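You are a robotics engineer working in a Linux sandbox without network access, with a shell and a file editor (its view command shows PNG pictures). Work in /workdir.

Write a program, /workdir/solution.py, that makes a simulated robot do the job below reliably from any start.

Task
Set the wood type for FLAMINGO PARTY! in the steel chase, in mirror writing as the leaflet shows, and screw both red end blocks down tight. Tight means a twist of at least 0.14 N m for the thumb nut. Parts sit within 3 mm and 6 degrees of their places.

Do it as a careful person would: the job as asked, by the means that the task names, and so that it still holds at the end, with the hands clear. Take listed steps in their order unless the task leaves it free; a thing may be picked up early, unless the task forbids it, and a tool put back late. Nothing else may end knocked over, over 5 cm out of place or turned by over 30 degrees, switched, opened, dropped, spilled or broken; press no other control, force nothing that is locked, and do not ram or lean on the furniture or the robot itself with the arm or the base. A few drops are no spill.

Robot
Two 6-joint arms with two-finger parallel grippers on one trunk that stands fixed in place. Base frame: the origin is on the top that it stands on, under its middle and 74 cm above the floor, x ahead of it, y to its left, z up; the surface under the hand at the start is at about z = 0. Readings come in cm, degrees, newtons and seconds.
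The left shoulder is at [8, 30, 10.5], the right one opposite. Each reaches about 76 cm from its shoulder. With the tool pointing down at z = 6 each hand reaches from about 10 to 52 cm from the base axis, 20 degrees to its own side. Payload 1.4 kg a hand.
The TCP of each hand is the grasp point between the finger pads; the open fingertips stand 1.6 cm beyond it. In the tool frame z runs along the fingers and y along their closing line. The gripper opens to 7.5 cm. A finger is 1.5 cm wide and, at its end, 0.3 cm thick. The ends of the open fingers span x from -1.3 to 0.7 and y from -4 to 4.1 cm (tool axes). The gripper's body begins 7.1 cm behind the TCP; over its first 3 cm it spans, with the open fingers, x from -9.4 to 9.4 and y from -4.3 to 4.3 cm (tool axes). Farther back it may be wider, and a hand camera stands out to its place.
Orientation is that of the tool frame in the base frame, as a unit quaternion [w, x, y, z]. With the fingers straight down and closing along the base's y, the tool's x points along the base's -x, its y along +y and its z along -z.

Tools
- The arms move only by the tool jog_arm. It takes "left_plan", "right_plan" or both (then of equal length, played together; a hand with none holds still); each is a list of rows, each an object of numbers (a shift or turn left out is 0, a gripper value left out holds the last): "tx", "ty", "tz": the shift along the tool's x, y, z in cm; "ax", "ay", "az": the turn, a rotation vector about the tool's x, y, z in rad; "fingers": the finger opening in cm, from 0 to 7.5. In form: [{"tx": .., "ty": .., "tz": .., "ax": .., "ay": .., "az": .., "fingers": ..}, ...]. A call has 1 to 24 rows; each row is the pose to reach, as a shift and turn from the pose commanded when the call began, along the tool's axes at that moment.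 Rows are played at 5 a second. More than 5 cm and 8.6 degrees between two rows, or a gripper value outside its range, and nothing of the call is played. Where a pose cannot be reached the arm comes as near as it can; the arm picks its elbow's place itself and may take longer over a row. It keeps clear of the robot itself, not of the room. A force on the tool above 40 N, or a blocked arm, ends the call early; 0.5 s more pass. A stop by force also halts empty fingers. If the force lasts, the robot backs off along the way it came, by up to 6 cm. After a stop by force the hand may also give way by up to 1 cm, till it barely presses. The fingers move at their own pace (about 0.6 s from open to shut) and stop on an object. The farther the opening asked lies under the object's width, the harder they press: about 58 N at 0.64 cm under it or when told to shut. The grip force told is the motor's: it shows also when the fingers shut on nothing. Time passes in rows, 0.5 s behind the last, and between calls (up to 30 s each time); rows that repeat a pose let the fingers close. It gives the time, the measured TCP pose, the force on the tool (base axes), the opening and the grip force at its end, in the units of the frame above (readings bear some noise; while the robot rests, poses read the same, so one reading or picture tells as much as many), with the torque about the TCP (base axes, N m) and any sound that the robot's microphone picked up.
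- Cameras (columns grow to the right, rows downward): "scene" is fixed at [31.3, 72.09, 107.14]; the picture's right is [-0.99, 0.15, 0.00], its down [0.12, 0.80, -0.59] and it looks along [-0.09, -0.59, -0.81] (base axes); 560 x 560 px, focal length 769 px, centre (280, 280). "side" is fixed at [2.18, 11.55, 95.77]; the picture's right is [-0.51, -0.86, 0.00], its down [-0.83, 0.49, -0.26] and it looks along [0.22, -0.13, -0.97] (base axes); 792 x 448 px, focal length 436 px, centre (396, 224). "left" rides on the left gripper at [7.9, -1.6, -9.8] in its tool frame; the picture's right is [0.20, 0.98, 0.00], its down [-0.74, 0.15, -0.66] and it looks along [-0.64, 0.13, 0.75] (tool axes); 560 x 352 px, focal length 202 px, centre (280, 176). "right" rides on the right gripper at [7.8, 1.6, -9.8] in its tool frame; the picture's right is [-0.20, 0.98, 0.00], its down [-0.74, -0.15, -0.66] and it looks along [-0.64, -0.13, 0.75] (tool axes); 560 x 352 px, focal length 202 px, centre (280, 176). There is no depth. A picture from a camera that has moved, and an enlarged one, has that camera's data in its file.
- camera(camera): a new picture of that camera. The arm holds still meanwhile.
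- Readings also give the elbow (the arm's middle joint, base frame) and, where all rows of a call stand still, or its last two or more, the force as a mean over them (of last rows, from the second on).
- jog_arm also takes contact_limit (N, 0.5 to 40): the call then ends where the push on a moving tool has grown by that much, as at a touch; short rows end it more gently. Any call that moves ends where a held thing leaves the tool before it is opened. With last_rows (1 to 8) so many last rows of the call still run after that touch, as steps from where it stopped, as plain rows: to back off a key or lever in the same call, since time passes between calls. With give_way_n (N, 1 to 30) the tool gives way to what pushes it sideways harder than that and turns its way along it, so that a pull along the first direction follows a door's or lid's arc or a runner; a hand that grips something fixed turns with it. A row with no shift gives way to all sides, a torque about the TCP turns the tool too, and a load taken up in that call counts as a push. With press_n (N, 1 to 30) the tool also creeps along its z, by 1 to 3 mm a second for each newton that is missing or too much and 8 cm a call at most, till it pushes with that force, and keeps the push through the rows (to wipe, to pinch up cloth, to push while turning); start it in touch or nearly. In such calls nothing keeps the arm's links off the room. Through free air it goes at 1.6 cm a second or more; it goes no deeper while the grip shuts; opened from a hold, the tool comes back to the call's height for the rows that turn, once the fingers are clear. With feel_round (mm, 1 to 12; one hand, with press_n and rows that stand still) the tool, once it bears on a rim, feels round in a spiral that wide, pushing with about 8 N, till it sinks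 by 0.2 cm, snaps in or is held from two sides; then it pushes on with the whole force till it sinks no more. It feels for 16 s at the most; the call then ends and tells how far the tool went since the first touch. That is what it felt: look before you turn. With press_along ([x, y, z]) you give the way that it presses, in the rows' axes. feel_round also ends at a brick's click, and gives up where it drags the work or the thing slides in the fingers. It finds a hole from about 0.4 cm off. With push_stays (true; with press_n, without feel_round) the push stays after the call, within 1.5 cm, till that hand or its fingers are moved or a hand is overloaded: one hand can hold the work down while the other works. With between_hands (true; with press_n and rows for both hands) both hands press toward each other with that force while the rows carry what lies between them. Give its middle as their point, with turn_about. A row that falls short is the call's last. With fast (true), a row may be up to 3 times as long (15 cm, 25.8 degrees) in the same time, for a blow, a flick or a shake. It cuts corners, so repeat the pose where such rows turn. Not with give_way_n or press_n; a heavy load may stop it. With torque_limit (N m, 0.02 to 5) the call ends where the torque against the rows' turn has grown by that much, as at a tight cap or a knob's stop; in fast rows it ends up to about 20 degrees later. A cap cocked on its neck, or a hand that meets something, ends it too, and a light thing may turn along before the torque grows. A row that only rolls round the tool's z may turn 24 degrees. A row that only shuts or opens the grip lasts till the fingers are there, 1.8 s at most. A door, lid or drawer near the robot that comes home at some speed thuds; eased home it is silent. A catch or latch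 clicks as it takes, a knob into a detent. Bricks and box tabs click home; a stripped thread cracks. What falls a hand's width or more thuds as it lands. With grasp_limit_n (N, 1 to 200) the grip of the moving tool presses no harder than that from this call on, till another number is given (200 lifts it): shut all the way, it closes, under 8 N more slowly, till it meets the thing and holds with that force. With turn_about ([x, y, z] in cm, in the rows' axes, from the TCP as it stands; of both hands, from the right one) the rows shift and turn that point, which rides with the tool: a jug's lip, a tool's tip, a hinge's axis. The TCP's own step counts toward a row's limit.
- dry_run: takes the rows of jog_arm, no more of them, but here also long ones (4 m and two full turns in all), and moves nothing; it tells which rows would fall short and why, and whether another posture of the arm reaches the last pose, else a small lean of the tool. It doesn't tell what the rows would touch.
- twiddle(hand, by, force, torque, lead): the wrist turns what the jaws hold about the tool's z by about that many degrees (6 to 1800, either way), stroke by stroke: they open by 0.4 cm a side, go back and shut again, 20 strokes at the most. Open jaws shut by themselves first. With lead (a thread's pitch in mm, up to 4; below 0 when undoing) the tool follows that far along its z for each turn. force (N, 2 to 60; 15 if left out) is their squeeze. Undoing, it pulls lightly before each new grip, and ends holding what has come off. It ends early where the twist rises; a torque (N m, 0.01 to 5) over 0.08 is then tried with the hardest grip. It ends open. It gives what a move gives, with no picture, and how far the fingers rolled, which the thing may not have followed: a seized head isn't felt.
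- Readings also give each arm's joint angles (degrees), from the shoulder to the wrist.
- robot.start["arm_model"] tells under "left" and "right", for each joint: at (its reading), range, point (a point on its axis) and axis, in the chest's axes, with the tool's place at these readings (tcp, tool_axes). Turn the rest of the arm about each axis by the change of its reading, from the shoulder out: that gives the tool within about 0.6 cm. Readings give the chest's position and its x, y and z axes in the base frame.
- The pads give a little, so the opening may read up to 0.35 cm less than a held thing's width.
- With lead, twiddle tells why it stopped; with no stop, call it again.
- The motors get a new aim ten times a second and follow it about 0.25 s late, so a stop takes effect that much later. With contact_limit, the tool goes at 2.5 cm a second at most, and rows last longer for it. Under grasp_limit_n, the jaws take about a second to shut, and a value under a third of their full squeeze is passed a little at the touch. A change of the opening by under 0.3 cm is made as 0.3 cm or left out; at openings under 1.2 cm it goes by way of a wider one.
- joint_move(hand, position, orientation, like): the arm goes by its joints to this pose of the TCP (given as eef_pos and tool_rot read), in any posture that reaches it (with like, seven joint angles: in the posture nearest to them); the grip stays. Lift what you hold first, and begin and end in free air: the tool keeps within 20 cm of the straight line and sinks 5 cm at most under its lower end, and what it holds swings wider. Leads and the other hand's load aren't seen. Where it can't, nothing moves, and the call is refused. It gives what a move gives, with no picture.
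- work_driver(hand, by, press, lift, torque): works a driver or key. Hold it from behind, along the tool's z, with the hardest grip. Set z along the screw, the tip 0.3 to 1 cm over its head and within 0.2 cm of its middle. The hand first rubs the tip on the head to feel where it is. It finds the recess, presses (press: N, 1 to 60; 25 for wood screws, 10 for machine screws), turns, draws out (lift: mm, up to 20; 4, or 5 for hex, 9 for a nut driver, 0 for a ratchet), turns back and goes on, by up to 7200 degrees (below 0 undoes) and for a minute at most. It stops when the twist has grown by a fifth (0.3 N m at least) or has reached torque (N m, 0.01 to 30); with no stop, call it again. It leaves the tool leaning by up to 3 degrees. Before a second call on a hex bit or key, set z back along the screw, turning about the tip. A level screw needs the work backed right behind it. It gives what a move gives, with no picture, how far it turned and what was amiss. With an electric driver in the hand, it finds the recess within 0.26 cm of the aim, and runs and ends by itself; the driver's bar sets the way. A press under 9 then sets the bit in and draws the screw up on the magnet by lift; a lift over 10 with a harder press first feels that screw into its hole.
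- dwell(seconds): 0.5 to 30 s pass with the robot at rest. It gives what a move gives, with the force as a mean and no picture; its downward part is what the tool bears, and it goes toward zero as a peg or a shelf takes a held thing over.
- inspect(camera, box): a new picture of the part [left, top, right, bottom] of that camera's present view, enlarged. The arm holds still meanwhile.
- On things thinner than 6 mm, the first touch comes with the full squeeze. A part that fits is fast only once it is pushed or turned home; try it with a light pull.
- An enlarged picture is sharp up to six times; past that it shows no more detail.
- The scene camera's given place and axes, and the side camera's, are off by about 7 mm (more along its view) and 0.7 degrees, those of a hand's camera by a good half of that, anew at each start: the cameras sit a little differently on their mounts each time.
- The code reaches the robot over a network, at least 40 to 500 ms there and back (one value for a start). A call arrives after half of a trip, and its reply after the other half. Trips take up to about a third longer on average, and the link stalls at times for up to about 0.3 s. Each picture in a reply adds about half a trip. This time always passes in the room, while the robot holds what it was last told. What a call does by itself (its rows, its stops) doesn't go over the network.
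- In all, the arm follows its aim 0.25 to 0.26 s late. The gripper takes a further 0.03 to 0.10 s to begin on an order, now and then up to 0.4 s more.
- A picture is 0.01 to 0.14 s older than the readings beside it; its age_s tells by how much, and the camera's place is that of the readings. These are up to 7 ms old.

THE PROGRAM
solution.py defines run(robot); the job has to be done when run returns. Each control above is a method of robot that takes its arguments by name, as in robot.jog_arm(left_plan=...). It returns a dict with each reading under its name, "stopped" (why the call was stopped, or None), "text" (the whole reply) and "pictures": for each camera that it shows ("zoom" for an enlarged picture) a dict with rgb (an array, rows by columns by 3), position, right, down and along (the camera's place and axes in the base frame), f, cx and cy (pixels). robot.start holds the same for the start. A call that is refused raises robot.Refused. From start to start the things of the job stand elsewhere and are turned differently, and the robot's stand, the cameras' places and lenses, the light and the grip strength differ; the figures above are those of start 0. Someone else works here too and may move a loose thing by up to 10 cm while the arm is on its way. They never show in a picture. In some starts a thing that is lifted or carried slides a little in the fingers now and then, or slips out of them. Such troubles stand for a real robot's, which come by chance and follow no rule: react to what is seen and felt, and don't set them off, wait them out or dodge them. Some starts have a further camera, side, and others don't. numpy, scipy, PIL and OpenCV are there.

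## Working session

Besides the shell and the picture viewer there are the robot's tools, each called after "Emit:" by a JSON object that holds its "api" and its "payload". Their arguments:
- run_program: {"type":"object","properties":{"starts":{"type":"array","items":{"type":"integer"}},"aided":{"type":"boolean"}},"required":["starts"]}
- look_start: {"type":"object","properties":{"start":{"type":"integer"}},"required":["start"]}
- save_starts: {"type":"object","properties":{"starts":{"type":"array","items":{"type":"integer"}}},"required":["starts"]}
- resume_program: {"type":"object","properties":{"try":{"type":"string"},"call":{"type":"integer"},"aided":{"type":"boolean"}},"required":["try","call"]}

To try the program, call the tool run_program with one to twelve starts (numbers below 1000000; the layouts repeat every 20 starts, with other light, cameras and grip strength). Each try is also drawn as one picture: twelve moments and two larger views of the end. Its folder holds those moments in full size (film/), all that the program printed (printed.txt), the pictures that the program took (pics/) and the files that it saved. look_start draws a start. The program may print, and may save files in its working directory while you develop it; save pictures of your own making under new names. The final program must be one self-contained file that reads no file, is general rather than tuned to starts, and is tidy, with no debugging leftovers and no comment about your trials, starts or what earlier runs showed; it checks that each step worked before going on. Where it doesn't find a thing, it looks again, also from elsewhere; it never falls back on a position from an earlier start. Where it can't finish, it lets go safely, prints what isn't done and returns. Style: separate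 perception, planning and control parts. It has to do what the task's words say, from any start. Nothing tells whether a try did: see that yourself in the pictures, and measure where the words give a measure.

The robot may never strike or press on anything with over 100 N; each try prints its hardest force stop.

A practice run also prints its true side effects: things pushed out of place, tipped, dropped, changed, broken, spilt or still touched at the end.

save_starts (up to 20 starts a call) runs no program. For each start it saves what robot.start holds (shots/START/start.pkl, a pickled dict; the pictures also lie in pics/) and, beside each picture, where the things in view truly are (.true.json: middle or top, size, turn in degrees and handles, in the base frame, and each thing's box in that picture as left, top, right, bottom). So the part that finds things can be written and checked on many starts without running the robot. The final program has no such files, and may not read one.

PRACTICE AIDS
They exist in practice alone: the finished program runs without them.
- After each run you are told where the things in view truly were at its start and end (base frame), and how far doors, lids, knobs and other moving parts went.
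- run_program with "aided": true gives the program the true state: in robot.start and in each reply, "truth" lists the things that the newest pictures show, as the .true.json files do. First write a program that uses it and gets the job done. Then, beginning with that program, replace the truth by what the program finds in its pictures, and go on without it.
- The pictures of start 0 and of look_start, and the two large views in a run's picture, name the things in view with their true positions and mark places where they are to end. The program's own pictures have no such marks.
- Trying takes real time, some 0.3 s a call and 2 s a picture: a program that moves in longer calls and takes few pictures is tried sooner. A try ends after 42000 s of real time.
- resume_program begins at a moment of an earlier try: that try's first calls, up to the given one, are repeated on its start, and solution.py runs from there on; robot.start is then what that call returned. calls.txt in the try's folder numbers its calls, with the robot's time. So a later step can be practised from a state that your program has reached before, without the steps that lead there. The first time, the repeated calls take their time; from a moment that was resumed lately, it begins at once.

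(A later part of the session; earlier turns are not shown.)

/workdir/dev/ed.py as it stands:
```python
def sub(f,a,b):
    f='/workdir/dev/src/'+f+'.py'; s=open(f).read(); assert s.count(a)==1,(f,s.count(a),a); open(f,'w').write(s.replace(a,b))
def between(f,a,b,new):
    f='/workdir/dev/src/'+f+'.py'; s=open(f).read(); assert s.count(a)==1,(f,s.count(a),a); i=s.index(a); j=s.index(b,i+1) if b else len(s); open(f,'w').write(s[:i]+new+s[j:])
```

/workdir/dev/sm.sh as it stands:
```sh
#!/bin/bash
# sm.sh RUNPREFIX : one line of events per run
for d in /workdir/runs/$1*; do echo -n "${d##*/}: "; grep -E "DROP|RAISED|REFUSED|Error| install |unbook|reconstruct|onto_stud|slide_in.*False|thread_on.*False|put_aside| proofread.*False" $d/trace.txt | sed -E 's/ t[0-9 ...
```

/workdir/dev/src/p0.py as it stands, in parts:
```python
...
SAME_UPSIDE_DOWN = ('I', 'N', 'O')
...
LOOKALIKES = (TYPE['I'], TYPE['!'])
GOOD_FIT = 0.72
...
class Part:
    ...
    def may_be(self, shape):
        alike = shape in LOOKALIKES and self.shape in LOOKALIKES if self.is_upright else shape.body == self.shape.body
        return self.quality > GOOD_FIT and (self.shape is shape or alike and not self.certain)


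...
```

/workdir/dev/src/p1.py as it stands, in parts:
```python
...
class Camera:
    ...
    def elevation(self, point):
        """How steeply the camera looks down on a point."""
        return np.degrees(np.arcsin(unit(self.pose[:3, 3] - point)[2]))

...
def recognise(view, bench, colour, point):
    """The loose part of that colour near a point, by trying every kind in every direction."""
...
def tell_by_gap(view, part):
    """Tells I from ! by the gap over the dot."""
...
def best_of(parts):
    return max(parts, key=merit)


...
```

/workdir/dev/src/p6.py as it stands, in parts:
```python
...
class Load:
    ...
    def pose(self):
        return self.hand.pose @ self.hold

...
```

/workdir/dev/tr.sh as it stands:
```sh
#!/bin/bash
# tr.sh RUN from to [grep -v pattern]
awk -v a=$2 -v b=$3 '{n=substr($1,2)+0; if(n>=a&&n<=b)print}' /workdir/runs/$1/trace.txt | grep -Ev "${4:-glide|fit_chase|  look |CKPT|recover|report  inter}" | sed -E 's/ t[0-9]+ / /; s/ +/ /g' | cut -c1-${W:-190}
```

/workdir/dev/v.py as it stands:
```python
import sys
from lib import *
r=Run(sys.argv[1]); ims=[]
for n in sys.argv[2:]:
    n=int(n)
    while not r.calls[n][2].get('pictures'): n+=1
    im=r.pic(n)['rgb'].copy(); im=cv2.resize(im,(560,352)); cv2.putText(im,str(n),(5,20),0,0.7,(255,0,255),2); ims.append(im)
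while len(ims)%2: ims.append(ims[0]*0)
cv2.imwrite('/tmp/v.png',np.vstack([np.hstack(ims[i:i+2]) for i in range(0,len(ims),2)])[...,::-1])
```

```bash
cd /workdir/dev && cat src/p0.py; W=170 ./tr.sh 046_start210 140 168;  W=170 ./tr.sh 046_start210 243 290
```

```text
"""Sets FLAMINGO PARTY! in mirror writing in the steel chase and locks both rows up.

Lengths are in cm, angles in degrees unless a name says otherwise, and a pose is a 4x4 matrix.
The world frame is that of the cutting mat (origin in the middle of its top, axes as the robot's),
because the mat's grid tells each camera exactly where it is.

Parts of this file: geometry, the things of the job, perception, arm models, planning, control
and the job itself.
"""
import re
from contextlib import suppress
from copy import copy
from dataclasses import dataclass, field, replace
from functools import cached_property
from itertools import islice, product

import cv2
import numpy as np
from scipy.spatial.transform import Rotation

# ======================================================================================
# Geometry
# ======================================================================================

X, Y, Z = np.eye(3)


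def frame(rotation=None, position=(0, 0, 0)):
    pose = np.eye(4)
    if rotation is not None:
        pose[:3, :3] = rotation
    pose[:3, 3] = position
    return pose


def shift(x=0.0, y=0.0, z=0.0):
    return frame(position=(x, y, z))


def exp6(step):
    """The pose for a shift (cm) followed in the list by a rotation vector (rad)."""
    return frame(Rotation.from_rotvec(step[3:]).as_matrix(), step[:3])


def log6(pose):
    return np.r_[pose[:3, 3], Rotation.from_matrix(pose[:3, :3]).as_rotvec()]


def turn(axis, degrees, about=(0, 0, 0)):
    rotation = Rotation.from_rotvec(np.radians(degrees) * np.asarray(axis, float)).as_matrix()
    return frame(rotation, about - rotation @ about)


def flat(x, y, z=0.0, yaw=0.0):
    return shift(x, y, z) @ turn(Z, yaw)


def inv(pose):
    return frame(pose[:3, :3].T, -pose[:3, :3].T @ pose[:3, 3])


def apply(pose, points):
    return np.asarray(points, float) @ pose[:3, :3].T + pose[:3, 3]


def skew(v):
    return np.array([[0, -v[2], v[1]], [v[2], 0, -v[0]], [-v[1], v[0], 0]])


def adjoint(pose):
    rotation = pose[:3, :3]
    return np.block([[rotation, skew(pose[:3, 3]) @ rotation], [np.zeros((3, 3)), rotation]])


def yaw_of(pose):
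    return np.degrees(np.arctan2(pose[1, 0] - pose[0, 1], pose[0, 0] + pose[1, 1]))


def tilt_of(pose):
    return np.degrees(np.arccos(np.clip(pose[2, 2], -1, 1)))


def angle_between(a, b):
    return np.degrees(np.linalg.norm(log6(inv(a) @ b)[3:]))


def distance(a, b):
    return np.linalg.norm(a[:3, 3] - b[:3, 3])


def is_near(a, b, cm, degrees):
    return distance(a, b) < cm and angle_between(a, b) < degrees


def wrap(degrees):
    return (degrees + 180) % 360 - 180


def unit(v):
    return v / np.maximum(np.linalg.norm(v, axis=-1, keepdims=True), 1e-9)


def ramp(value, zero, one):
    return np.clip((value - zero) / (one - zero), 0, 1)


def nearest_face(pose):
    """The quarter turn that lays a box on the face that is lowest in this pose."""
    quarters = [turn(X, 90 * k) for k in range(4)] + [turn(Y, 90), turn(Y, -90)]
    return max(quarters, key=lambda quarter: pose[2, :3] @ quarter[2, :3])


def spread(cm, degrees):
    """Six standard deviations of a pose; each argument is one number or three."""
    return np.r_[np.broadcast_to(cm, 3), np.radians(np.broadcast_to(degrees, 3))]


# ======================================================================================
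# The things of the job
# ======================================================================================

MAT_HALF = np.array([15.0, 33.0])
MAT_THICKNESS = 0.6
GRID_PITCH = 2
WORK_AREA = np.array([[-27.0, -52.0], [17.6, 37.0]])   # mat and table, short of leaflet and tray
LEAFLET = shift(16.3, 0, -MAT_THICKNESS) @ turn(Y, 30)  # the plane of its stand, at its nearest to the mat
TRAY_Y, TRAY_TOP, WALL_Y = 34.5, 6.0, -57.5

CHASE_HALF = np.array([5.0, 10.37])
CHASE_TOP = 1.27
CHASE_FLOOR = 0.42
ROW_X = (2.7, -2.7)
ROW_START = -9.41
STUD_Y, STUD_TOP = 8.31, 2.28

TYPE_LENGTH, TYPE_BODY, TYPE_HEIGHT = 2.6, 2.0, 2.29
END_PLATE, END_HEIGHT, END_FRONT, END_STEP, END_BACK = 0.9, 1.9, -3.4, -2.1, 1.1
NUT_RADIUS, NUT_HEIGHT = 0.95, 1.0
NUT_START = 1.83        # how low a nut sinks on its stud before the thread takes it

# The rows as the leaflet shows them from above, the far one first, each from its closed end on.
ROWS = (('F', 'L', 'A', 'M', 'I', 'N', 'G', 'O'),
        ('flamingo', 'P', 'A', 'R', 'T', 'Y', '!', 'balloon'))

# Width of each block, and the outlines of its raised face in 0.1 mm (x: up the letter, y: left).
TYPE_FACES = {
    'F': (1.58, '104,-62 104,62 72,62 72,-30 5,-30 5,59 -27,59 -27,-30 -104,-30 -104,-62'),
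    'L': (1.60, '104,-63 104,-30 -71,-30 -71,62 -104,62 -104,-63'),
    'A': (2.00, '104,20 -104,81 -104,50 -51,34 -51,-34 -104,-50 -104,-81 104,-20'
                ' | 68,0 -18,-24 -18,24'),
    'M': (2.07, '104,86 -104,86 -104,56 60,56 -104,12 -104,-12 60,-56 -104,-56 -104,-86 104,-86'
                ' 104,-41 -50,0 104,41'),
    'I': (1.21, '104,17 -104,17 -104,-17 104,-17'),
    'N': (1.81, '104,74 -104,74 -104,33 55,-42 -104,-42 -104,-74 104,-74 104,-32 -55,43 104,43'),
    'G': (1.99, '104,25 92,54 70,72 56,76 45,46 62,34 73,14 70,-20 51,-40 32,-46 -21,-47 -51,-36'
                ' -67,-19 -72,-4 -71,25 -56,51 -25,51 -25,11 6,11 6,82 -64,83 -88,58 -97,38'
                ' -102,9 -101,-16 -91,-41 -68,-64 -44,-74 -10,-80 20,-80 53,-74 77,-60 99,-30'
                ' 104,-10'),
    'O': (2.02, '104,12 94,43 74,65 40,79 0,84 -40,79 -74,65 -94,43 -104,12 -104,-12 -94,-43'
                ' -74,-65 -40,-79 0,-84 40,-79 74,-65 94,-43 104,-12'
                ' | 73,10 63,30 44,44 16,51 -16,51 -44,44 -63,30 -73,10 -73,-10 -63,-30 -44,-44'
                ' -16,-51 16,-51 44,-44 63,-30 73,-10'),
    'P': (1.73, '96,43 79,61 55,70 26,71 -3,63 -16,52 -29,29 -30,-36 -104,-36 -104,-69 104,-69'
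                ' 104,16 | 66,26 71,12 71,-36 4,-36 3,11 11,26 25,35 53,34'),
    'R': (1.90, '92,50 79,62 63,69 26,69 0,58 -11,46 -17,33 -104,76 -104,40 -25,-1 -25,-45'
                ' -104,-45 -104,-78 104,-78 104,13 101,33'
                ' | 64,29 72,11 71,-45 9,-45 9,11 14,24 23,31 45,36'),
    'T': (1.79, '104,72 71,72 71,17 -104,17 -104,-17 71,-17 71,-72 104,-72'),
    'Y': (1.89, '104,77 -16,17 -104,17 -104,-17 -16,-17 104,-77 104,-42 20,0 104,42'),
    '!': (1.21, '-66,15 -104,15 -104,-15 -66,-15 | 104,15 -40,12 -40,-12 104,-15'),
    'flamingo': (2.05, '109,41 101,60 90,67 77,65 86,54 81,35 66,35 44,50 23,52 8,42 -9,35 -28,12'
                       ' -109,12 -109,1 -31,1 -31,-7 -109,-9 -109,-22 -31,-22 -18,-46 -19,-67'
                       ' 4,-53 16,-42 30,-11 32,8 28,32 40,31 52,22 67,16 101,17 109,26'),
    'balloon': (1.66, '114,-9 113,11 102,32 81,47 58,53 30,50 15,44 -1,31 -13,9 -35,16 -55,13'
                      ' -77,-5 -94,-3 -106,7 -112,6 -106,-3 -86,-14 -73,-11 -47,9 -36,9 -14,-1'
                      ' -6,-24 6,-38 16,-45 40,-53 65,-52 86,-44 104,-29'),
}
SAME_UPSIDE_DOWN = ('I', 'N', 'O')


@dataclass(eq=False)
class Prism:
    outlines: list
    bottom: float
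    top: float
    is_mark: bool = False   # a raised face or a hole, as against the body

    @cached_property
    def corners(self):
        """All corners of the bottom, and those of the top."""
        plan = np.vstack(self.outlines)
        return np.array([np.c_[plan, np.full(len(plan), z)] for z in (self.bottom, self.top)])

    @cached_property
    def spans(self):
        """Which of the corners belong to each outline."""
        ends = np.cumsum([len(outline) for outline in self.outlines])
        return [slice(end - len(outline), end) for end, outline in zip(ends, self.outlines)]


@dataclass(eq=False)
class Shape:
    """A kind of part. Its frame lies in its underside, with x across the row."""
    name: str
    body: str               # colour classes
    mark: str
    prisms: list

    @cached_property
    def corners(self):
        return np.vstack([corners for prism in self.prisms for corners in prism.corners])

    @cached_property
    def low(self):
        return self.corners.min(0)

    @cached_property
    def high(self):
        return self.corners.max(0)

    @cached_property
    def middle(self):
        return (self.low + self.high) / 2

    @cached_property
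    def radius(self):
        return np.linalg.norm(self.high - self.low) / 2

    @property
    def width(self):
        return self.high[1] - self.low[1]

    @cached_property
    def when_seated(self):
        """What shows of it in a row: the walls hide its foot, and a stud fills its hole."""
        sunk = 0 if self is NUT else CHASE_TOP - CHASE_FLOOR
        return replace(self, prisms=[replace(prism, bottom=max(prism.bottom, sunk))
                                     for prism in self.prisms if prism.top > prism.bottom])

    @cached_property
    def edges(self):
        """Points along all edges, and the edges' directions there."""
        lines = []
        for prism in self.prisms:
            for corners in prism.corners[:1 + (prism.top > prism.bottom)]:
                for span in prism.spans:
                    lines += zip(corners[span], np.roll(corners[span], 1, 0))
            if prism.corners.shape[1] == 4 and not prism.is_mark:
                lines += zip(*prism.corners)
        return along_lines(lines, 0.12)


def along_lines(lines, step):
    points, directions = [], []
    for a, b in lines:
        count = max(1, round(np.linalg.norm(b - a) / step))
        points.append(a + np.outer((np.arange(count) + 0.5) / count, b - a))
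        directions.append(np.tile(unit(b - a), (count, 1)))
    return np.vstack(points), np.vstack(directions)


def rectangle(half_x, y0, y1):
    return np.array([[-half_x, y0], [half_x, y0], [half_x, y1], [-half_x, y1]])


def circle(radius, corners=32):
    angles = np.arange(corners) * 2 * np.pi / corners
    return radius * np.c_[np.cos(angles), np.sin(angles)]


def type_block(name, width, face):
    outlines = [np.array([pair.split(',') for pair in text.split()], float) / 100
                for text in face.split('|')]
    return Shape(name, 'wood', 'ink', [
        Prism([rectangle(TYPE_LENGTH / 2, -width / 2, width / 2)], 0, TYPE_BODY),
        Prism(outlines, TYPE_BODY, TYPE_HEIGHT, is_mark=True)])


TYPE = {name: type_block(name, *face) for name, face in TYPE_FACES.items()}
END_BLOCK = Shape('end block', 'red', 'hole', [
    Prism([rectangle(TYPE_LENGTH / 2, END_STEP, END_BACK)], 0, END_PLATE),
    Prism([circle(0.35, 20)], END_PLATE, END_PLATE, is_mark=True),
    Prism([rectangle(TYPE_LENGTH / 2, END_FRONT, END_STEP)], 0, END_HEIGHT)])
NUT = Shape('thumb nut', 'brass', 'hole', [Prism([circle(NUT_RADIUS)], 0, NUT_HEIGHT)])
STUD = Shape('stud', 'brass', 'brass', [Prism([circle(0.33, 8)], 0, STUD_TOP - CHASE_FLOOR)])
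SHAPES_BY_COLOUR = {'wood': list(TYPE.values()), 'red': [END_BLOCK], 'brass': [NUT]}
LOOKALIKES = (TYPE['I'], TYPE['!'])
GOOD_FIT = 0.72
SEATED_FIT = {'wood': 0.55, 'red': 0.3, 'brass': 0.5}   # lower, as a seated part is partly hidden


@dataclass(eq=False)
class Part:
    shape: Shape
    pose: np.ndarray
    quality: float = 1.0    # how well the picture bore it out, up to 1
    evidence: float = 0.0   # area of the picture that it explains (cm2)
    certain: bool = True    # whether it was seen well enough to rule other kinds out

    @property
    def centre(self):
        return apply(self.pose, self.shape.middle)

    @property
    def is_upright(self):
        return tilt_of(self.pose) < 45

    def may_be(self, shape):
        alike = shape in LOOKALIKES and self.shape in LOOKALIKES if self.is_upright else shape.body == self.shape.body
        return self.quality > GOOD_FIT and (self.shape is shape or alike and not self.certain)


@dataclass
class Bench:
    """What is known to lie where."""
    chase: np.ndarray = None
    loose: list = field(default_factory=list)
    seated: list = field(default_factory=list)    # (shape, pose in the chase's frame)

    def fixed(self):
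        """The studs and the seated parts."""
        studs = [(STUD, shift(x, STUD_Y, CHASE_FLOOR)) for x in ROW_X if self.chase is not None]
        return [Part(shape, self.chase @ pose) for shape, pose in studs + self.seated]

    def parts(self):
        return self.loose + self.fixed()

    def wanted(self, shape):
        """How many parts of this kind are still outside the chase."""
        stock = 2 if shape in (END_BLOCK, NUT) else sum(row.count(shape.name) for row in ROWS)
        return stock - sum(kind is shape for kind, _ in self.seated)

    def of_kind(self, shape):
        return [part for part in self.loose if part.may_be(shape)]

    def missing(self, colour, point):
        """The kinds of that colour that aren't all accounted for, leaving what is at a point aside."""
        known = [part.shape for part in self.loose
                 if part.quality > GOOD_FIT and np.linalg.norm(part.centre[:2] - point[:2]) > 1.5]
        return [shape for shape in SHAPES_BY_COLOUR[colour] if known.count(shape) < self.wanted(shape)]

    def is_on_chase(self, part):
        return self.beside_chase(part.centre) < 0.5

    def strays(self):
        """The loose parts that lie on the chase, from the rows' closed ends on."""
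        parts = [part for part in self.loose
                 if part.quality > GOOD_FIT and self.is_on_chase(part) and self.wanted(part.shape) > 0]
        return sorted(parts, key=lambda part: part.centre @ self.chase[:3, 1])

    def is_astray(self, part):
        """True for a part that has toppled or lies on the chase: one view can't tell its pose."""
        return self.is_on_chase(part) or not part.certain and tilt_of(part.pose) > 10

    def is_doubtful(self, part):
        twins = sum(other.shape is part.shape for other in self.loose)
        return not part.certain or twins > self.wanted(part.shape)

    def note(self, part):
        """Takes in a part that was seen, in place of what was thought to be there."""
        self.loose = [old for old in self.loose if np.linalg.norm(old.centre - part.centre) > 1.1]
        self.loose.append(part)

    def forget(self, part):
        self.loose = [other for other in self.loose if other is not part]

    def book(self, shape, place):
        """Counts a part as seated at that place in the chase."""
        centre = apply(self.chase @ place, shape.middle)
        self.loose = [part for part in self.loose if np.linalg.norm(part.centre - centre) > 2]
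        self.seated.append((shape, place))

    def unbook(self, entry):
        """Counts a seated part as loose again, somewhere about its seat."""
        self.seated = [other for other in self.seated if other is not entry]
        self.loose.append(Part(entry[0], self.chase @ entry[1], certain=False))

    def has_seated(self, shape, seat):
        return any(kind is shape and distance(place, seat) < 2 for kind, place in self.seated)

    def row(self, x):
        """The blocks that are seated in the row at that x, from its closed end on."""
        return [entry for entry in self.seated if abs(entry[1][0, 3] - x) < 1 and entry[0] is not NUT]

    def row_end(self, x):
        """Where the type of the row at that x ends, in the chase's frame."""
        return max((place[1, 3] + shape.width / 2 for shape, place in self.row(x)), default=ROW_START)

    def beside_chase(self, point):
        """How far a point lies outside the chase's outline."""
        if self.chase is None:
            return np.inf
        return (np.abs(apply(inv(self.chase), point)[:2]) - CHASE_HALF).max()

    def floor(self, points):
        """The height of table, mat or chase under each point."""
        heights = np.where((np.abs(points[..., :2]) > MAT_HALF).any(-1), -MAT_THICKNESS, 0.0)
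        if self.chase is None:
            return heights
        local = np.abs(apply(inv(self.chase), points))
        in_row = (np.abs(local[..., 0] - ROW_X[0]) < 1.45) & (local[..., 1] < -ROW_START + 0.1)
        on_chase = (local[..., :2] < CHASE_HALF).all(-1)
        return np.where(on_chase, np.where(in_row, CHASE_FLOOR, CHASE_TOP), heights)

    def rest(self, shape, point, attitude):
        """The pose of a part that rests at a point, and how far the truth may differ from it."""
        centred = shift(point[0], point[1]) @ attitude @ shift(*-shape.middle)
        corners = apply(centred, shape.corners)
        floors = self.floor(corners)
        lifts = floors - corners[:, 2]
        upward = np.abs(attitude[2, :3]) > 0.7
        level = np.abs(attitude[2, :3]).max() > 0.9999
        firm = level and (np.ptp(floors) == 0 or np.median(floors) == floors.max() == 0)
        sink, tilt = (0.02, 0.3) if firm else (0.25, 10)
        return shift(z=lifts.max()) @ centred, spread(np.where(upward, sink, 1), np.where(upward, 20, tilt))

    def fallen(self, shape, pose):
        """The part as it will lie after it was let go at that pose."""
        face = nearest_face(pose)
        attitude = turn(Z, yaw_of(pose @ inv(face))) @ face
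        return Part(shape, self.rest(shape, apply(pose, shape.middle), attitude)[0], certain=tilt_of(pose) < 10)


#140 bring_to_seat [2.70 -3.20 0.42 y0.0 t0.0] -> None
#142 fit_seated -> <M q0.97 [-2.41 -3.06 0.49 y-0.0 t1.6]>
#142 look_at_seat M 0.00 -> <M q0.97 [-2.41 -3.06 0.49 y-0.0 t1.6]>
#142 install M [2.70 -3.19 0.42 y0.0 t0.0]
#142 find I -> None
#143 choose_grasp I [2.70 -1.56 0.42 y0.0 t0.0] -> (G(right c1.6 d1 o4.0 [4.51 -16.30 2.80 y90.8 t0.1]) <!? q0.91 [4.51 -16.49 -0.00 y0.8 t0.1]>)
#147 identify -> <! q0.93 [4.49 -16.48 0.00 y-0.3 t0.4]>
#147 fetch RAISED Interrupted('the ! was taken for the I')
#150 look_at [ 4.51 -16.49 1.14] -> True
#156 recognise -> <I? q0.92 [11.94 9.55 -0.00 y-64.1 t0.1]>
#156 look_at [12.04 9.51 1.15] -> True
#156 find I -> None
#157 choose_grasp I [2.70 -1.56 0.42 y0.0 t0.0] -> (G(left c10.5 d0 o4.0 [11.90 9.52 2.80 y25.9 t20.0]) <I? q0.92 [11.94 9.55 -0.00 y-64.1 t0.1]>)
#160 identify -> <I q0.96 [11.95 9.58 0.01 y-64.8 t0.1]>
#167 grip left 0 w 2.48 [12.02 9.64 2.83 y25.6 t20.2]
#168 fetch I [2.70 -1.56 0.42 y0.0 t0.0] -> None
#168 bring_to_seat RAISED Interrupted("the I doesn't go into its place as it is held")
#243 ! jog_arm stopped in row 11 (right hand): the held thing left the tool; the commanded pose is now the measured one {}
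#243 travel RAISED Interrupted('the right arm was stopped: stopped in row 11 (right hand): the held thing left the tool; the commanded pose is now the measured one')
#244 grip right 0 w 0.00 [3.58 -5.99 6.48 y16.0 t0.4]
#245 grip right 0.90 w 1.00 [3.57 -5.98 6.48 y16.0 t0.4]
#249 recognise -> <I? q0.94 [3.15 -5.79 -0.00 y30.9 t0.0]>
#249 look_at [ 3.55 -5.98 3.57] -> True
#249 find I -> None
#250 choose_grasp I [2.70 -1.56 0.42 y0.0 t0.0] -> (G(right c1.9 d1 o4.0 [3.05 -5.62 2.80 y120.9 t0.0]) <I? q0.94 [3.15 -5.79 -0.00 y30.9 t0.0]>)
#253 identify -> <I q0.95 [3.13 -5.80 -0.01 y31.1 t0.1]>
#256 grip right 0 w 2.48 [2.93 -5.68 2.71 y121.2 t0.3]
#257 fetch I [2.70 -1.56 0.42 y0.0 t0.0] -> None
#261 fit_held -> <I q0.86 [-2.18 -1.39 3.39 y0.6 t0.7]>
#266 slide_in [2.70 -1.56 0.42 y0.0 t0.0] -> True
#268 grip right 3.50 w 3.48 [-2.32 -1.21 3.30 y89.9 t0.4]
#269 bring_to_seat [2.70 -1.56 0.42 y0.0 t0.0] -> None
#271 fit_seated -> <I q0.90 [-2.33 -1.54 0.45 y-0.1 t2.2]>
#271 look_at_seat I 0.00 -> <I q0.90 [-2.33 -1.54 0.45 y-0.1 t2.2]>
#271 install I [2.70 -1.56 0.42 y0.0 t0.0]
#271 find N -> None
#272 choose_grasp N [2.70 -0.05 0.42 y0.0 t0.0] -> (G(right c1.5 d1 o4.0 [-2.49 -27.69 2.79 y90.4 t0.1]) <N q0.91 [-2.49 -27.69 -0.01 y0.4 t0.1]>)
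#276 identify -> <N q0.95 [-2.51 -27.69 0.01 y-0.1 t0.1]>
#279 grip right 0 w 2.50 [-2.54 -27.61 2.74 y89.7 t0.1]
#280 fetch N [2.70 -0.05 0.42 y0.0 t0.0] -> None
#284 fit_held -> <N q0.82 [-2.35 0.08 3.39 y0.3 t0.3]>
#290 slide_in [2.70 -0.05 0.42 y0.0 t0.0] -> True
```

```bash
cd /workdir/dev && grep -n "SAME_UPSIDE_DOWN" src/*.py; grep -n "^def \|^class " src/p1.py; sed -n '/^def recognise/,/^def fit_held/p' src/p1.py
```

```text
src/p0.py:178:SAME_UPSIDE_DOWN = ('I', 'N', 'O')
src/p1.py:609:    if part.shape.name in SAME_UPSIDE_DOWN and part.pose[0, 0] < 0:
9:def sample(image, pixels):
15:def told_pose(picture):
22:class Camera:
86:class View(Camera):
155:class Patch:
175:def mat_mask(rgb):
180:def colour_gain(view):
186:def peak_offset(before, top, after):
190:def robust_weights(misses, sigma):
198:def grid_pieces():
205:def outline_points(half, z, step):
215:class CameraLocator:
326:def find_rectangle(plan, origin, half, yaws):
341:def find_mat(pictures):
367:def find_edges(view, pixels, normals, sides, reach):
389:class Matches:
400:def improve_pose(pose, all_matches, sigma, guess, freedom):
413:def fit_chase(view, guess, slack=0.5, need_end=False):
428:def find_chase(view):
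436:def judge(views, shape, pose):
450:def match_edges(view, shape, pose, reach, usable):
467:def fit_part(views, shape, guess, freedom, slack=0.3, usable=slice(None)):
476:def shortlist(view, point, candidates, slack, count):
499:def recognise(view, bench, colour, point):
522:def surroundings(bench, point):
528:def behind_type(view, bench, shape, pose):
536:def in_context(view, others, colour, point):
554:def recognise_fallen(views, bench, shapes, middle, guesses=()):
570:def fit_fallen(views, bench, shape, pose, freedom=spread(0.7, 15)):
588:def fit_loose(views, bench, shape, pose):
593:def reconstruct(views, bench, part):
604:def confirm(view, part):
614:def tell_by_gap(view, part):
629:def identify(view, bench, part):
646:def fit_held(view, tool, shape, hold):
662:def fit_seated(view, shape, pose):
671:def merit(part):
675:def best_of(parts):
679:def is_gone(view, part):
685:def explained(view, colour, parts):
694:def is_new(view, part, known):
702:def unexplained(view, colour, known):
711:def spots(view, colour, known):
722:def find_fingertip(view, expected):
def recognise(view, bench, colour, point):
    """The loose part of that colour near a point, by trying every kind in every direction."""
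    excess = np.abs(point[:2]) - MAT_HALF
    outward = np.eye(3)[np.argmax(excess)] * np.sign(point)
    candidates = []
    for shape in SHAPES_BY_COLOUR[colour]:
        for tilt in (0, 20) if -0.8 < excess.max() < 2 else (0,):
            for yaw in range(0, 1 if shape is NUT else 360, 15):
                attitude = turn(np.cross(Z, outward), tilt) @ turn(Z, yaw)
                candidates.append((shape, bench.rest(shape, point, attitude)[0]))
    fits = [fit_loose([view], bench, *entry) for entry in shortlist(view, point, candidates, 1.2, 6)]
    part = confirm(view, best_of(fits))
    missing = bench.missing(colour, point)
    if part.quality >= GOOD_FIT + 0.1 or not 0 < len(missing) <= 3:
        return part
    on_mat, on_chase, on_type = (view.on_plane(view.project(point), z) for z in (1.0, 2.0, 3.7))
    middles = [on_mat if bench.beside_chase(on_chase) > 1 else on_chase]
    if any(np.linalg.norm(other.centre[:2] - on_type[:2]) < 2 for other in bench.fixed()):
        middles.append(on_type)
    fallen = [recognise_fallen([view], bench, missing, middle) for middle in middles]
    return best_of(fallen + [part] * bool(is_new(view, part, bench.fixed())))


def surroundings(bench, point):
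    """The parts that are known for certain, and the chase's walls if a point lies near them."""
    walls = [Part(WALL_PIECE, bench.chase @ shift(*at)) for at in WALL_PIECES if bench.beside_chase(point) < 3]
    return [part for part in bench.parts() if part.certain] + walls


def behind_type(view, bench, shape, pose):
    """The view of a part at its seat. An end block lies so low that the set type may hide some of it."""
    if shape is not END_BLOCK:
        return view
    blocks = [part for part in bench.fixed() if part.shape.body == 'wood']
    return in_context(view, blocks, shape.body, apply(pose, shape.middle))


def in_context(view, others, colour, point):
    """The view, with what those other parts hide and explain of a part at a point."""
    shown = [part for part in others if view.shows(part.centre, -part.shape.radius)]
    expected, hidden = np.zeros((2, *view.size[::-1]), np.uint8)
    for part in sorted(shown, key=lambda part: -view.depth(part.centre)):
        drawn = view.draw(part.shape, part.pose)
        if part.shape.body == colour:
            expected = np.where(drawn, drawn, expected)
        if view.depth(part.centre) < view.depth(point):
            hidden |= drawn
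    play = np.ones((round(0.2 * view.scale(point)) | 1,) * 2)
    shape, result = SHAPES_BY_COLOUR[colour][0], copy(view)
    result.hidden, result.known_scores = hidden > 0, {}
    result.accounted = sum(view.colours[name] * cv2.dilate(np.uint8(expected == label), play)
                           for name, label in ((shape.body, BODY), (shape.mark, MARK)))
    return result


def recognise_fallen(views, bench, shapes, middle, guesses=()):
    """A part of one of these kinds in any attitude, also where it lies on the chase or its type."""
    views = [in_context(view, surroundings(bench, middle), shapes[0].body, middle) for view in views]
    candidates = [(shape, shift(*middle) @ attitude @ shift(*-shape.middle))
                  for shape in shapes for attitude in ALL_ATTITUDES]
    guesses = [*guesses, *(entry for view in views for entry in shortlist(view, middle, candidates, 1.2, 8))]
    fits = [fit_fallen(views, bench, *entry) for entry in guesses]
    for _ in range(2):      # a box looks much the same on any of its faces: try them all
        best = best_of(fits)
        turned = [judge(views, shape, best.pose @ shift(*best.shape.middle) @ quarter @ shift(*-shape.middle))
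                  for shape in shapes for quarter in QUARTER_TURNS]
        fits += [fit_fallen(views, bench, part.shape, part.pose) for part in sorted(turned, key=merit)[-6:]]
    best = best_of(fits)
    return replace(confirm(views[0], best), certain=False) if best.is_upright else best


def fit_fallen(views, bench, shape, pose, freedom=spread(0.7, 15)):
    """Fits a part that may lean on anything."""
    part = fit_part(views, shape, pose, freedom, 0.45)
    if shape is NUT:
        axis = part.pose[:3, 2] * np.sign(part.pose[2, 2])
        level = unit(np.cross(Z + 1e-3 * X, axis))
        part.pose = frame(np.c_[level, np.cross(axis, level), axis], part.centre) @ shift(*-shape.middle)
    core = apply(part.pose, 0.7 * shape.corners + 0.3 * shape.middle)
    if (core[:, 2] < bench.floor(core)).any():
        part.evidence *= 0.7
    if not bench.is_on_chase(part):
        lying = bench.fallen(shape, part.pose)
        middle = views[0].on_plane(views[0].project(part.centre), lying.centre[2])
        resting = fit_loose(views, bench, shape, shift(*(middle - lying.centre)) @ lying.pose)
        part = resting if resting.quality > part.quality - 0.06 / len(views) else part
    return replace(part, certain=False)


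def fit_loose(views, bench, shape, pose):
    """Fits a loose part, given that it rests on something."""
    return fit_part(views, shape, *bench.rest(shape, apply(pose, shape.middle), frame(pose[:3, :3])))


def reconstruct(views, bench, part):
    """How a part that has gone astray truly lies, by views from several sides."""
    colour, others = part.shape.body, bench.parts()
    grid = np.mgrid[-2:2:0.2, -2:2:0.2, 0.2:4.4:0.2].reshape(3, -1).T + part.centre * (1, 1, 0)
    votes = sum(sample(cv2.GaussianBlur(unexplained(view, colour, others), (0, 0), 0.7 * view.scale(part.centre)),
                       view.project(grid)) for view in views)
    middle = grid[np.argmax(votes - 0.02 * np.linalg.norm(grid - part.centre, axis=1))]
    shapes = bench.missing(colour, part.centre)[:4] or [part.shape]
    return recognise_fallen(views, bench, shapes, middle, [(part.shape, part.pose)])


def confirm(view, part):
    """Says how certain a part's kind is. A letter with no top or bottom stays the way it lies."""
    part = replace(part, certain=part.quality > GOOD_FIT + 0.06 and view.elevation(part.centre) > 33)
    if part.shape in LOOKALIKES:
        part = tell_by_gap(view, part)
    if part.shape.name in SAME_UPSIDE_DOWN and part.pose[0, 0] < 0:
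        return replace(part, pose=part.pose @ turn(Z, 180))
    return part


def tell_by_gap(view, part):
    """Tells I from ! by the gap over the dot."""
    patch = Patch(view, part.shape, part.centre, 2.2, 50)
    bar = patch.coverage(TYPE['I'], part.pose)
    woodiness = []
    for pose in (part.pose, part.pose @ turn(Z, 180)):
        gap = np.uint8(patch.coverage(TYPE['!'], pose)[..., 0] - bar[..., 0] > 0.9)
        core = cv2.erode(gap, np.ones((5, 5))) > 0
        if core.sum() < 15:
            return replace(part, certain=False)
        woodiness.append((patch.votes[core].mean(0) @ (0.5, -0.5), pose))
    most, pose = max(woodiness, key=lambda entry: entry[0])
    return replace(part, shape=TYPE['!' if most > 0 else 'I'], pose=pose, certain=part.certain and abs(most) > 0.4)


def identify(view, bench, part):
    """A second, closer opinion on a known part: its kind, its way round and its exact pose."""
    middle, colour = part.centre, part.shape.body
    if bench.is_astray(part) or bench.beside_chase(middle) < 2.5:
        view = in_context(view, surroundings(bench, middle), colour, middle)
    if bench.is_astray(part):
        return fit_fallen([view], bench, part.shape, part.pose, spread(0.04, 1))
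    attitudes = [frame(part.pose[:3, :3]) @ turn(Z, yaw) for yaw in (0, 180)[:1 + (colour == 'wood')]]
    candidates = [(shape, bench.rest(shape, middle, attitude)[0])
                  for shape in SHAPES_BY_COLOUR[colour] for attitude in attitudes]
    fits = [fit_loose([view], bench, *entry) for entry in shortlist(view, middle, candidates, 0.9, 4)]
    found = confirm(view, best_of(fits))
    if found.quality > GOOD_FIT + 0.1 and part.may_be(found.shape):
        return found
    return best_of([found, recognise(view, bench, colour, middle)])


def fit_held(view, tool, shape, hold):
```

```bash
cd /workdir/dev && cp -r src src_bak12 && python - <<'E'
from ed import *
sub('p1','''    """Says how certain a part's kind is. A letter with no top or bottom stays the way it lies."""
    part = replace(part, certain=part.quality > GOOD_FIT + 0.06 and view.elevation(part.centre) > 33)
    if part.shape in LOOKALIKES:
        part = tell_by_gap(view, part)
    if part.shape.name in SAME_UPSIDE_DOWN and part.pose[0, 0] < 0:
''','''    """Says how certain a part's kind is."""
    part = replace(part, certain=part.quality > GOOD_FIT + 0.06 and view.elevation(part.centre) > 33)
    return pointing(tell_by_gap(view, part) if part.shape in LOOKALIKES else part, X)


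def pointing(part, direction):
    """A letter with no top or bottom is taken to lie the way round that is nearer to a direction."""
    if part.shape.name in SAME_UPSIDE_DOWN and part.pose[:3, 0] @ direction < 0:
''')
sub('p1','''    if found.quality > GOOD_FIT + 0.1 and part.may_be(found.shape):
        return found
    return best_of([found, recognise(view, bench, colour, middle)])
''','''    if found.quality <= GOOD_FIT + 0.1 or not part.may_be(found.shape):
        found = best_of([found, recognise(view, bench, colour, middle)])
    return pointing(found, part.pose[:3, 0]) if found.shape is part.shape else found
''')
E
cat src/p5.py; cat build.sh
```

```text
# ======================================================================================
# Looking around
# ======================================================================================

class Scout:
    """Takes the cameras where they are needed and keeps the bench's model up to date."""
    FIRST_SIGHTS = {'left': ((-8, 25), (3, 22), (2, 6)), 'right': ((-9, -27), (3, -22), (0, -5))}
    MORE_SIGHTS = [(x, y) for y in (0, -14, 14, -28, 28, -42) for x in (-6, 10, -20)]

    def __init__(self, arms, eyes, planner, bench):
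        self.arms, self.eyes, self.planner, self.bench = arms, eyes, planner, bench
        self.chase_lost = True
        self.chase_seen = False     # in the last view

    def get_bearings(self):
        """Lets each hand learn where it is, over its half of the mat, and finds the chase."""
        for side in SIDES:
            self.eyes.take_in(side, self.eyes.robot.start['pictures'][side])
        for side in SIDES:
            sights, sightings = self.FIRST_SIGHTS[side], {-1: [], 1: []}
            for count, sight in enumerate([*sights, *self.MORE_SIGHTS]):
                if (count < len(sights) or sightings) and self.look_at(np.array(sight), [side]):
                    self.eyes.check_fingertips(self.arms.hands[side], sightings)
        if self.chase_lost:
            self.look_for_chase()

    def look_for_chase(self):
        self.chase_lost = True
        if not self.search(lambda: not self.chase_lost, [(0, 0)]):
            raise GiveUp("the chase can't be found")

    def go_over(self, point, sides=SIDES, earlier=()):
        """Takes a hand's camera over a point, on another side of it than those earlier views.

        Gives that hand's side, or None if none gets there.
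        """
        def cost(side, rank, pose):
            effort = 3 * self.planner.awkwardness(side, pose) + (side != self.arms.busy_side)
            if not earlier:
                return effort + rank
            ray = unit((pose @ self.arms.hands[side].model.mount)[:3, 3] - np.r_[point[:2], 0])
            change = min(np.linalg.norm(unit(ray[:2]) - unit(view.pose[:2, 3] - point[:2])) for view in earlier)
            return effort - 6 * change + 15 * abs(ray[2] - 0.83)

        options = [(side, rank, pose) for side in sides
                   for rank, pose in enumerate(self.planner.viewpoints(side, point)[:None if earlier else 4])]
        for side, _, pose in sorted(options, key=lambda option: cost(*option))[:12]:
            hand = self.arms.use(side)
            if hand.can_reach(pose):
                hand.rise()
                hand.travel(pose, fingers=None if hand.is_shut else 7.5)
                return side
        return None

    def look_at(self, point, sides=SIDES):
        """Notes what a hand's camera sees from over a point. False if none gets there."""
        side = self.go_over(point, sides)
        if side is not None:
            self.survey(side, near=point)
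        return side is not None

    def walk_round(self, point):
        """Views of a point from up to three sides; each is given while the camera is still there."""
        views = []
        for _ in range(3):
            side = self.go_over(point, earlier=views)
            if side is not None:
                views.append(self.look(side))
                yield views[-1]

    def examine(self, part):
        """Finds out how a part lies that has gone astray, or that it isn't there."""
        closeups = [self.eyes.closeup(part.centre, part.shape.radius + 2, 40)
                    for view in self.walk_round(part.centre) if view.located]
        self.bench.forget(part)
        if closeups:
            found = reconstruct(closeups, self.bench, part)
            if any(is_new(closeup, found, self.bench.fixed()) for closeup in closeups):
                self.bench.note(found)

    def see_seated(self, shape, place):
        """The part at that place in the chase as the last view has it, or None if it isn't there."""
        pose = self.bench.chase @ place
        closeup = self.eyes.closeup(apply(pose, shape.middle), shape.radius + 0.4, 70)
        part = fit_seated(behind_type(closeup, self.bench, shape, pose), shape, pose)
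        highest = NUT_START + 0.25 if shape is NUT else CHASE_FLOOR + 0.4
        fits = part.quality > SEATED_FIT[shape.body] and part.pose[2, 3] < highest and tilt_of(part.pose) < 8
        return part if fits else None

    def proofread(self):
        """Checks the rows that are still open. False if that has brought up more to do."""
        bench = self.bench
        rows = [row for row in map(bench.row, ROW_X) if row and row[-1][0] is not END_BLOCK]
        doubtful = sum(rows, [])
        if not doubtful:
            return True
        for view in self.walk_round(apply(bench.chase, np.mean([place[:3, 3] for _, place in doubtful], 0))):
            doubtful = [entry for entry in doubtful if not (view.located and self.see_seated(*entry))]
            if not doubtful:
                return True
        shape, place = doubtful[0]      # something may just lie on top of it
        self.look_at(apply(bench.chase, place[:3, 3]))
        if not bench.strays():
            self.examine(Part(shape, bench.chase @ shift(z=TYPE_HEIGHT) @ place, certain=False))
        for row in [] if bench.strays() else rows:
            while row and any(entry is row[-1] for entry in doubtful):
                bench.unbook(row.pop())
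        return not bench.strays()

    def look(self, camera):
        """A new view, which also tells where the chase stands now."""
        view, bench = self.eyes.look(camera), self.bench
        pose = None
        if camera in SIDES and view.located:
            pose = find_chase(view) if self.chase_lost else fit_chase(view, bench.chase)
        self.chase_seen = pose is not None
        if self.chase_seen:
            bench.chase, self.chase_lost = pose, False
        return view

    def survey(self, camera, near=None, but=None):
        """Looks through a camera and brings the list of loose parts up to date.

        Doubtful parts near the given point are made out anew.
        """
        view, bench = self.look(camera), self.bench

        def plain(point):
            if camera in SIDES and self.arms.hands[camera].is_shut:
                load = apply(self.arms.hands[camera].pose, Z * FINGER_REACH)
                if np.linalg.norm(view.project(point) - view.project(load)) < 3.5 * view.scale(load):
                    return False
            return view.shows(point, 1.5) and view.scale(point) > 4.5 and view.elevation(point) > 33

        for part in bench.loose:
            if part is not but and plain(part.centre) and view.located:
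                close = near is not None and np.linalg.norm(part.centre[:2] - near[:2]) < 9
                if camera in SIDES and is_gone(view, part) or close and bench.is_doubtful(part):
                    bench.forget(part)
        for colour, shapes in SHAPES_BY_COLOUR.items():
            for point in spots(view, colour, bench.parts())[:10]:
                if plain(point) and all(np.linalg.norm(part.centre[:2] - point[:2]) > 1.2 for part in bench.loose):
                    closeup = self.eyes.closeup(point, shapes[0].radius + 0.6, 32)
                    part = recognise(closeup, bench, colour, point)
                    if part.quality > 0.45 and is_new(closeup, part, bench.fixed()):
                        bench.note(part)

    def search(self, found, hints=()):
        """Looks from more and more places, first at the hinted ones, till found() holds."""
        fixed_cameras = [camera for camera in self.eyes.robot.start['pictures'] if camera not in SIDES]
        for sight in [*hints, *fixed_cameras, *self.MORE_SIGHTS]:
            if found():
                break
            if isinstance(sight, str):
                self.arms.park()
                self.survey(sight)
            else:
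                self.look_at(np.array(sight))
        return found()

    def find(self, shape):
        """Makes sure that a loose part of that kind is known."""
        bench, visited = self.bench, []

        def found():
            while not bench.of_kind(shape):
                unclear = [part for part in bench.loose if part.shape.body == shape.body and bench.is_doubtful(part)
                           and all(np.linalg.norm(part.centre - place) > 2 for place in visited)]
                if not unclear:
                    return False
                visited.append(min(unclear, key=lambda part: abs(part.shape.width - shape.width)).centre)
                self.look_at(visited[-1])
            return True

        if not self.search(found):
            raise GiveUp(f"the {shape.name} can't be found")


#!/bin/bash
# build.sh [experiment.py] | build.sh final
cd /workdir/dev
if [ "$1" = final ]; then cat src/p*.py > ../solution.py; else cat src/p*.py harness.py $1 > ../solution.py; fi
python -m py_compile ../solution.py && wc -l ../solution.py
```

```bash
cd /workdir/dev && ./build.sh e0.py
```

```text
2705 ../solution.py
```

Emit:
{"api": "run_program", "payload": {"starts": [210,230,238,239]}}

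```text
start 210: the program ran to its end; ended at 1255 s after 931 calls; force stops 0; side effects: none; picture: runs/047_start210/film.png
truly, at the start (base frame, cm): type chase middle [31.6, -4.5, 1.7], turned -89.0 degrees; letter block middle [27.3, -26.8, 1.8], turned -89.0 degrees; letter block middle [34.3, -21.2, 1.8], turned -89.0 degrees; letter block middle [40.9, 17.5, 1.8], turned -89.0 degrees; letter block middle [32.2, -26.3, 1.8], turned 101.0 degrees; letter block middle [48.4, 5.1, 1.8], turned 26.0 degrees; letter block middle [34.4, -32.4, 1.8], turned -89.0 degrees; letter block middle [41.3, -26.7, 1.8], turned -89.0 degrees; letter block middle [33.9, 17.4, 1.8], turned -89.0 degrees; flamingo block middle [33.8, 23.0, 1.8], turned -89.0 degrees; letter block middle [26.9, 11.8, 1.8], turned -89.0 degrees; letter block middle [25.8, -34.9, 1.8], turned 9.0 degrees; letter block middle [33.9, 11.8, 1.8], turned -89.0 degrees; letter block middle [27.3, -21.2, 1.8], turned -89.0 degrees; letter block middle [26.8, 23.0, 1.8], turned -89.0 degrees; exclamation block middle [41.3, -21.1, 1.8], turned -89.0 degrees
truly, at the end (base frame, cm): type chase middle [31.5, -4.5, 1.7], turned -90.0 degrees; letter block middle [34.3, -13.1, 2.2], turned -90.0 degrees; letter block middle [34.2, -11.5, 2.2], turned -90.0 degrees; letter block middle [34.3, -9.8, 2.2], turned -90.0 degrees; letter block middle [34.2, -7.7, 2.2], turned -90.0 degrees; letter block middle [34.2, -6.1, 2.2], turned 90.0 degrees; letter block middle [34.2, -4.6, 2.2], turned -90.0 degrees; letter block middle [34.2, -2.7, 2.2], turned -90.0 degrees; letter block middle [34.2, -0.8, 2.2], turned -90.0 degrees; flamingo block middle [28.8, -12.9, 2.2], turned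 -90.0 degrees; letter block middle [28.9, -11.0, 2.2], turned -90.0 degrees; letter block middle [28.8, -9.2, 2.2], turned -90.0 degrees; letter block middle [28.8, -7.3, 2.2], turned -90.0 degrees; letter block middle [28.8, -5.4, 2.2], turned -90.0 degrees; letter block middle [28.8, -3.6, 2.2], turned -90.0 degrees; exclamation block middle [28.8, -2.1, 2.2], turned -90.0 degrees
calls 931 t 1255.0 cpu 65

start 230: the program ran to its end; ended at 1564 s after 893 calls; force stops 0; side effects: none; picture: runs/047_start230/film.png
truly, at the start (base frame, cm): type chase middle [31.6, -4.5, 1.7], turned -89.0 degrees; letter block middle [27.3, -26.8, 1.8], turned -89.0 degrees; letter block middle [34.3, -21.2, 1.8], turned -89.0 degrees; letter block middle [40.9, 17.5, 1.8], turned -89.0 degrees; letter block middle [32.2, -26.3, 1.8], turned 101.0 degrees; letter block middle [48.4, 5.1, 1.8], turned 26.0 degrees; letter block middle [34.4, -32.4, 1.8], turned -89.0 degrees; letter block middle [41.3, -26.7, 1.8], turned -89.0 degrees; letter block middle [33.9, 17.4, 1.8], turned -89.0 degrees; flamingo block middle [33.8, 23.0, 1.8], turned -89.0 degrees; letter block middle [26.9, 11.8, 1.8], turned -89.0 degrees; letter block middle [25.8, -34.9, 1.8], turned 9.0 degrees; letter block middle [33.9, 11.8, 1.8], turned -89.0 degrees; letter block middle [27.3, -21.2, 1.8], turned -89.0 degrees; letter block middle [26.8, 23.0, 1.8], turned -89.0 degrees; exclamation block middle [41.3, -21.1, 1.8], turned -89.0 degrees
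truly, at the end (base frame, cm): type chase middle [31.5, -4.6, 1.7], turned -90.0 degrees; letter block middle [34.2, -13.1, 2.2], turned -90.0 degrees; letter block middle [34.2, -11.6, 2.2], turned -90.0 degrees; letter block middle [34.2, -9.8, 2.2], turned -90.0 degrees; letter block middle [34.2, -7.8, 2.2], turned -90.0 degrees; letter block middle [34.2, -6.1, 2.2], turned 90.0 degrees; letter block middle [34.2, -4.6, 2.2], turned -90.0 degrees; letter block middle [34.2, -2.8, 2.2], turned -90.0 degrees; letter block middle [34.2, -0.8, 2.2], turned -90.0 degrees; flamingo block middle [28.9, -12.9, 2.2], turned -90.0 degrees; letter block middle [28.9, -11.1, 2.2], turned -90.0 degrees; letter block middle [28.8, -9.2, 2.2], turned -90.0 degrees; letter block middle [28.9, -7.3, 2.2], turned -90.0 degrees; letter block middle [28.8, -5.4, 2.2], turned -90.0 degrees; letter block middle [28.8, -3.6, 2.2], turned -90.0 degrees; exclamation block middle [28.8, -2.1, 2.2], turned -90.0 degrees
calls 893 t 1564.2 cpu 59

start 238: the program ran to its end; ended at 1097 s after 803 calls; force stops 0; side effects: none; picture: runs/047_start238/film.png
truly, at the start (base frame, cm): type chase middle [31.2, -14.3, 1.7], turned -90.0 degrees; letter block middle [26.7, -36.6, 1.8], turned -90.0 degrees; letter block middle [33.7, -31.0, 1.8], turned -90.0 degrees; letter block middle [40.7, 7.6, 1.8], turned -90.0 degrees; letter block middle [31.2, -36.6, 1.8], turned -132.0 degrees; letter block middle [43.4, 1.4, 1.8], turned -58.0 degrees; letter block middle [33.7, -42.2, 1.8], turned -90.0 degrees; letter block middle [40.7, -36.6, 1.8], turned -90.0 degrees; letter block middle [33.7, 7.6, 1.8], turned -90.0 degrees; flamingo block middle [33.7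, 13.2, 1.8], turned -90.0 degrees; letter block middle [26.7, 2.0, 1.8], turned -90.0 degrees; letter block middle [11.9, -43.3, 1.2], turned 177.0 degrees; letter block middle [33.7, 2.0, 1.8], turned -90.0 degrees; letter block middle [26.7, -31.0, 1.8], turned -90.0 degrees; letter block middle [26.7, 13.2, 1.8], turned -90.0 degrees; exclamation block middle [40.7, -31.0, 1.8], turned -90.0 degrees
truly, at the end (base frame, cm): type chase middle [31.1, -14.3, 1.7], turned -90.0 degrees; letter block middle [33.7, -22.9, 2.2], turned -90.0 degrees; letter block middle [33.7, -21.4, 2.2], turned -90.0 degrees; letter block middle [33.7, -19.6, 2.2], turned -90.0 degrees; letter block middle [33.7, -17.6, 2.2], turned -90.0 degrees; letter block middle [33.8, -15.9, 2.2], turned -90.0 degrees; letter block middle [33.7, -14.4, 2.2], turned -90.0 degrees; letter block middle [33.7, -12.6, 2.2], turned -90.0 degrees; letter block middle [33.7, -10.6, 2.2], turned -90.0 degrees; flamingo block middle [28.3, -22.7, 2.2], turned -90.0 degrees; letter block middle [28.3, -20.8, 2.2], turned -90.0 degrees; letter block middle [28.3, -19.0, 2.2], turned -90.0 degrees; letter block middle [28.3, -17.0, 2.2], turned -90.0 degrees; letter block middle [28.3, -15.2, 2.2], turned -90.0 degrees; letter block middle [28.4, -13.4, 2.2], turned -90.0 degrees; exclamation block middle [28.3, -11.8, 2.2], turned -90.0 degrees
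calls 803 t 1096.7 cpu 49

start 239: the program ran to its end; ended at 1097 s after 768 calls; force stops 0; side effects: none; picture: runs/047_start239/film.png
truly, at the start (base frame, cm): type chase middle [31.3, 5.4, 1.7], turned -89.0 degrees; letter block middle [27.1, -17.0, 1.8], turned -89.0 degrees; letter block middle [34.0, -11.3, 1.8], turned -89.0 degrees; letter block middle [40.5, 27.4, 1.8], turned -89.0 degrees; letter block middle [34.1, -16.9, 1.8], turned -89.0 degrees; letter block middle [46.3, 16.9, 1.8], turned 165.0 degrees; letter block middle [34.1, -22.5, 1.8], turned -89.0 degrees; letter block middle [41.1, -16.8, 1.8], turned -89.0 degrees; letter block middle [33.5, 27.3, 1.8], turned -89.0 degrees; flamingo block middle [33.4, 32.9, 1.8], turned -89.0 degrees; letter block middle [26.6, 21.6, 1.8], turned -89.0 degrees; letter block middle [27.0, -27.8, 1.8], turned 117.0 degrees; letter block middle [33.6, 21.7, 1.8], turned -89.0 degrees; letter block middle [27.0, -11.4, 1.8], turned -89.0 degrees; letter block middle [26.4, 32.8, 1.8], turned -89.0 degrees; exclamation block middle [41.0, -11.2, 1.8], turned -89.0 degrees
truly, at the end (base frame, cm): type chase middle [31.1, 5.3, 1.7], turned -89.0 degrees; letter block middle [33.9, -3.2, 2.2], turned -89.0 degrees; letter block middle [33.9, -1.7, 2.2], turned -89.0 degrees; letter block middle [33.9, 0.1, 2.2], turned -89.0 degrees; letter block middle [33.8, 2.1, 2.2], turned -89.0 degrees; letter block middle [33.8, 3.8, 2.2], turned 91.0 degrees; letter block middle [33.9, 5.3, 2.2], turned -89.0 degrees; letter block middle [33.8, 7.1, 2.2], turned -89.0 degrees; letter block middle [33.8, 9.1, 2.2], turned -89.0 degrees; flamingo block middle [28.6, -3.1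, 2.2], turned -89.0 degrees; letter block middle [28.5, -1.2, 2.2], turned -89.0 degrees; letter block middle [28.5, 0.6, 2.2], turned -89.0 degrees; letter block middle [28.5, 2.6, 2.2], turned -89.0 degrees; letter block middle [28.4, 4.4, 2.2], turned -89.0 degrees; letter block middle [28.4, 6.2, 2.2], turned -89.0 degrees; exclamation block middle [28.4, 7.8, 2.2], turned -89.0 degrees
calls 768 t 1096.8 cpu 42
```

```bash
cd /workdir/dev && W=130 ./sm.sh 047
```

```text
047_start210: [F,L,A,M] #146 ! was taken for I #163 fingers didnt get round I #173 I regrasp aside [I,N,G,O,fl] #334 slide_in False [P] #366 A regrasp aside [A,R,T,Y,!,ba,en,en,th] #778 left arm was stopped: stopped in row 7 left hand: held thing left tool; commanded pose is now measured one [th] 
047_start230: #49 F isnt where it was [F,L,A,M] #145 ! was taken for I #165 I regrasp aside [I,N,G,O,fl,P] #322 A regrasp aside [A,R,T,Y,!,ba] #504 end block regrasp aside #529 end block regrasp aside [en,en,th,th] 
047_start238: [F,L,A,M,I,N,G,O] #241 flamingo regrasp aside [fl,P,A,R,T,Y,!,ba,en,en,th] #664 thumb nut regrasp aside [th] 
047_start239: [F,L,A,M,I,N,G,O,fl,P,A,R,T,Y,!,ba,en,en] #502 thumb nut needs another grasp [th,th] 
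```

```bash
cd /workdir/dev && python v.py 046_start210 160 183 189 235 253 276 && ls -la /tmp/v.png
```

```text
-rw-r--r-- 1 agent agent 1436005 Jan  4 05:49 /tmp/v.png
```

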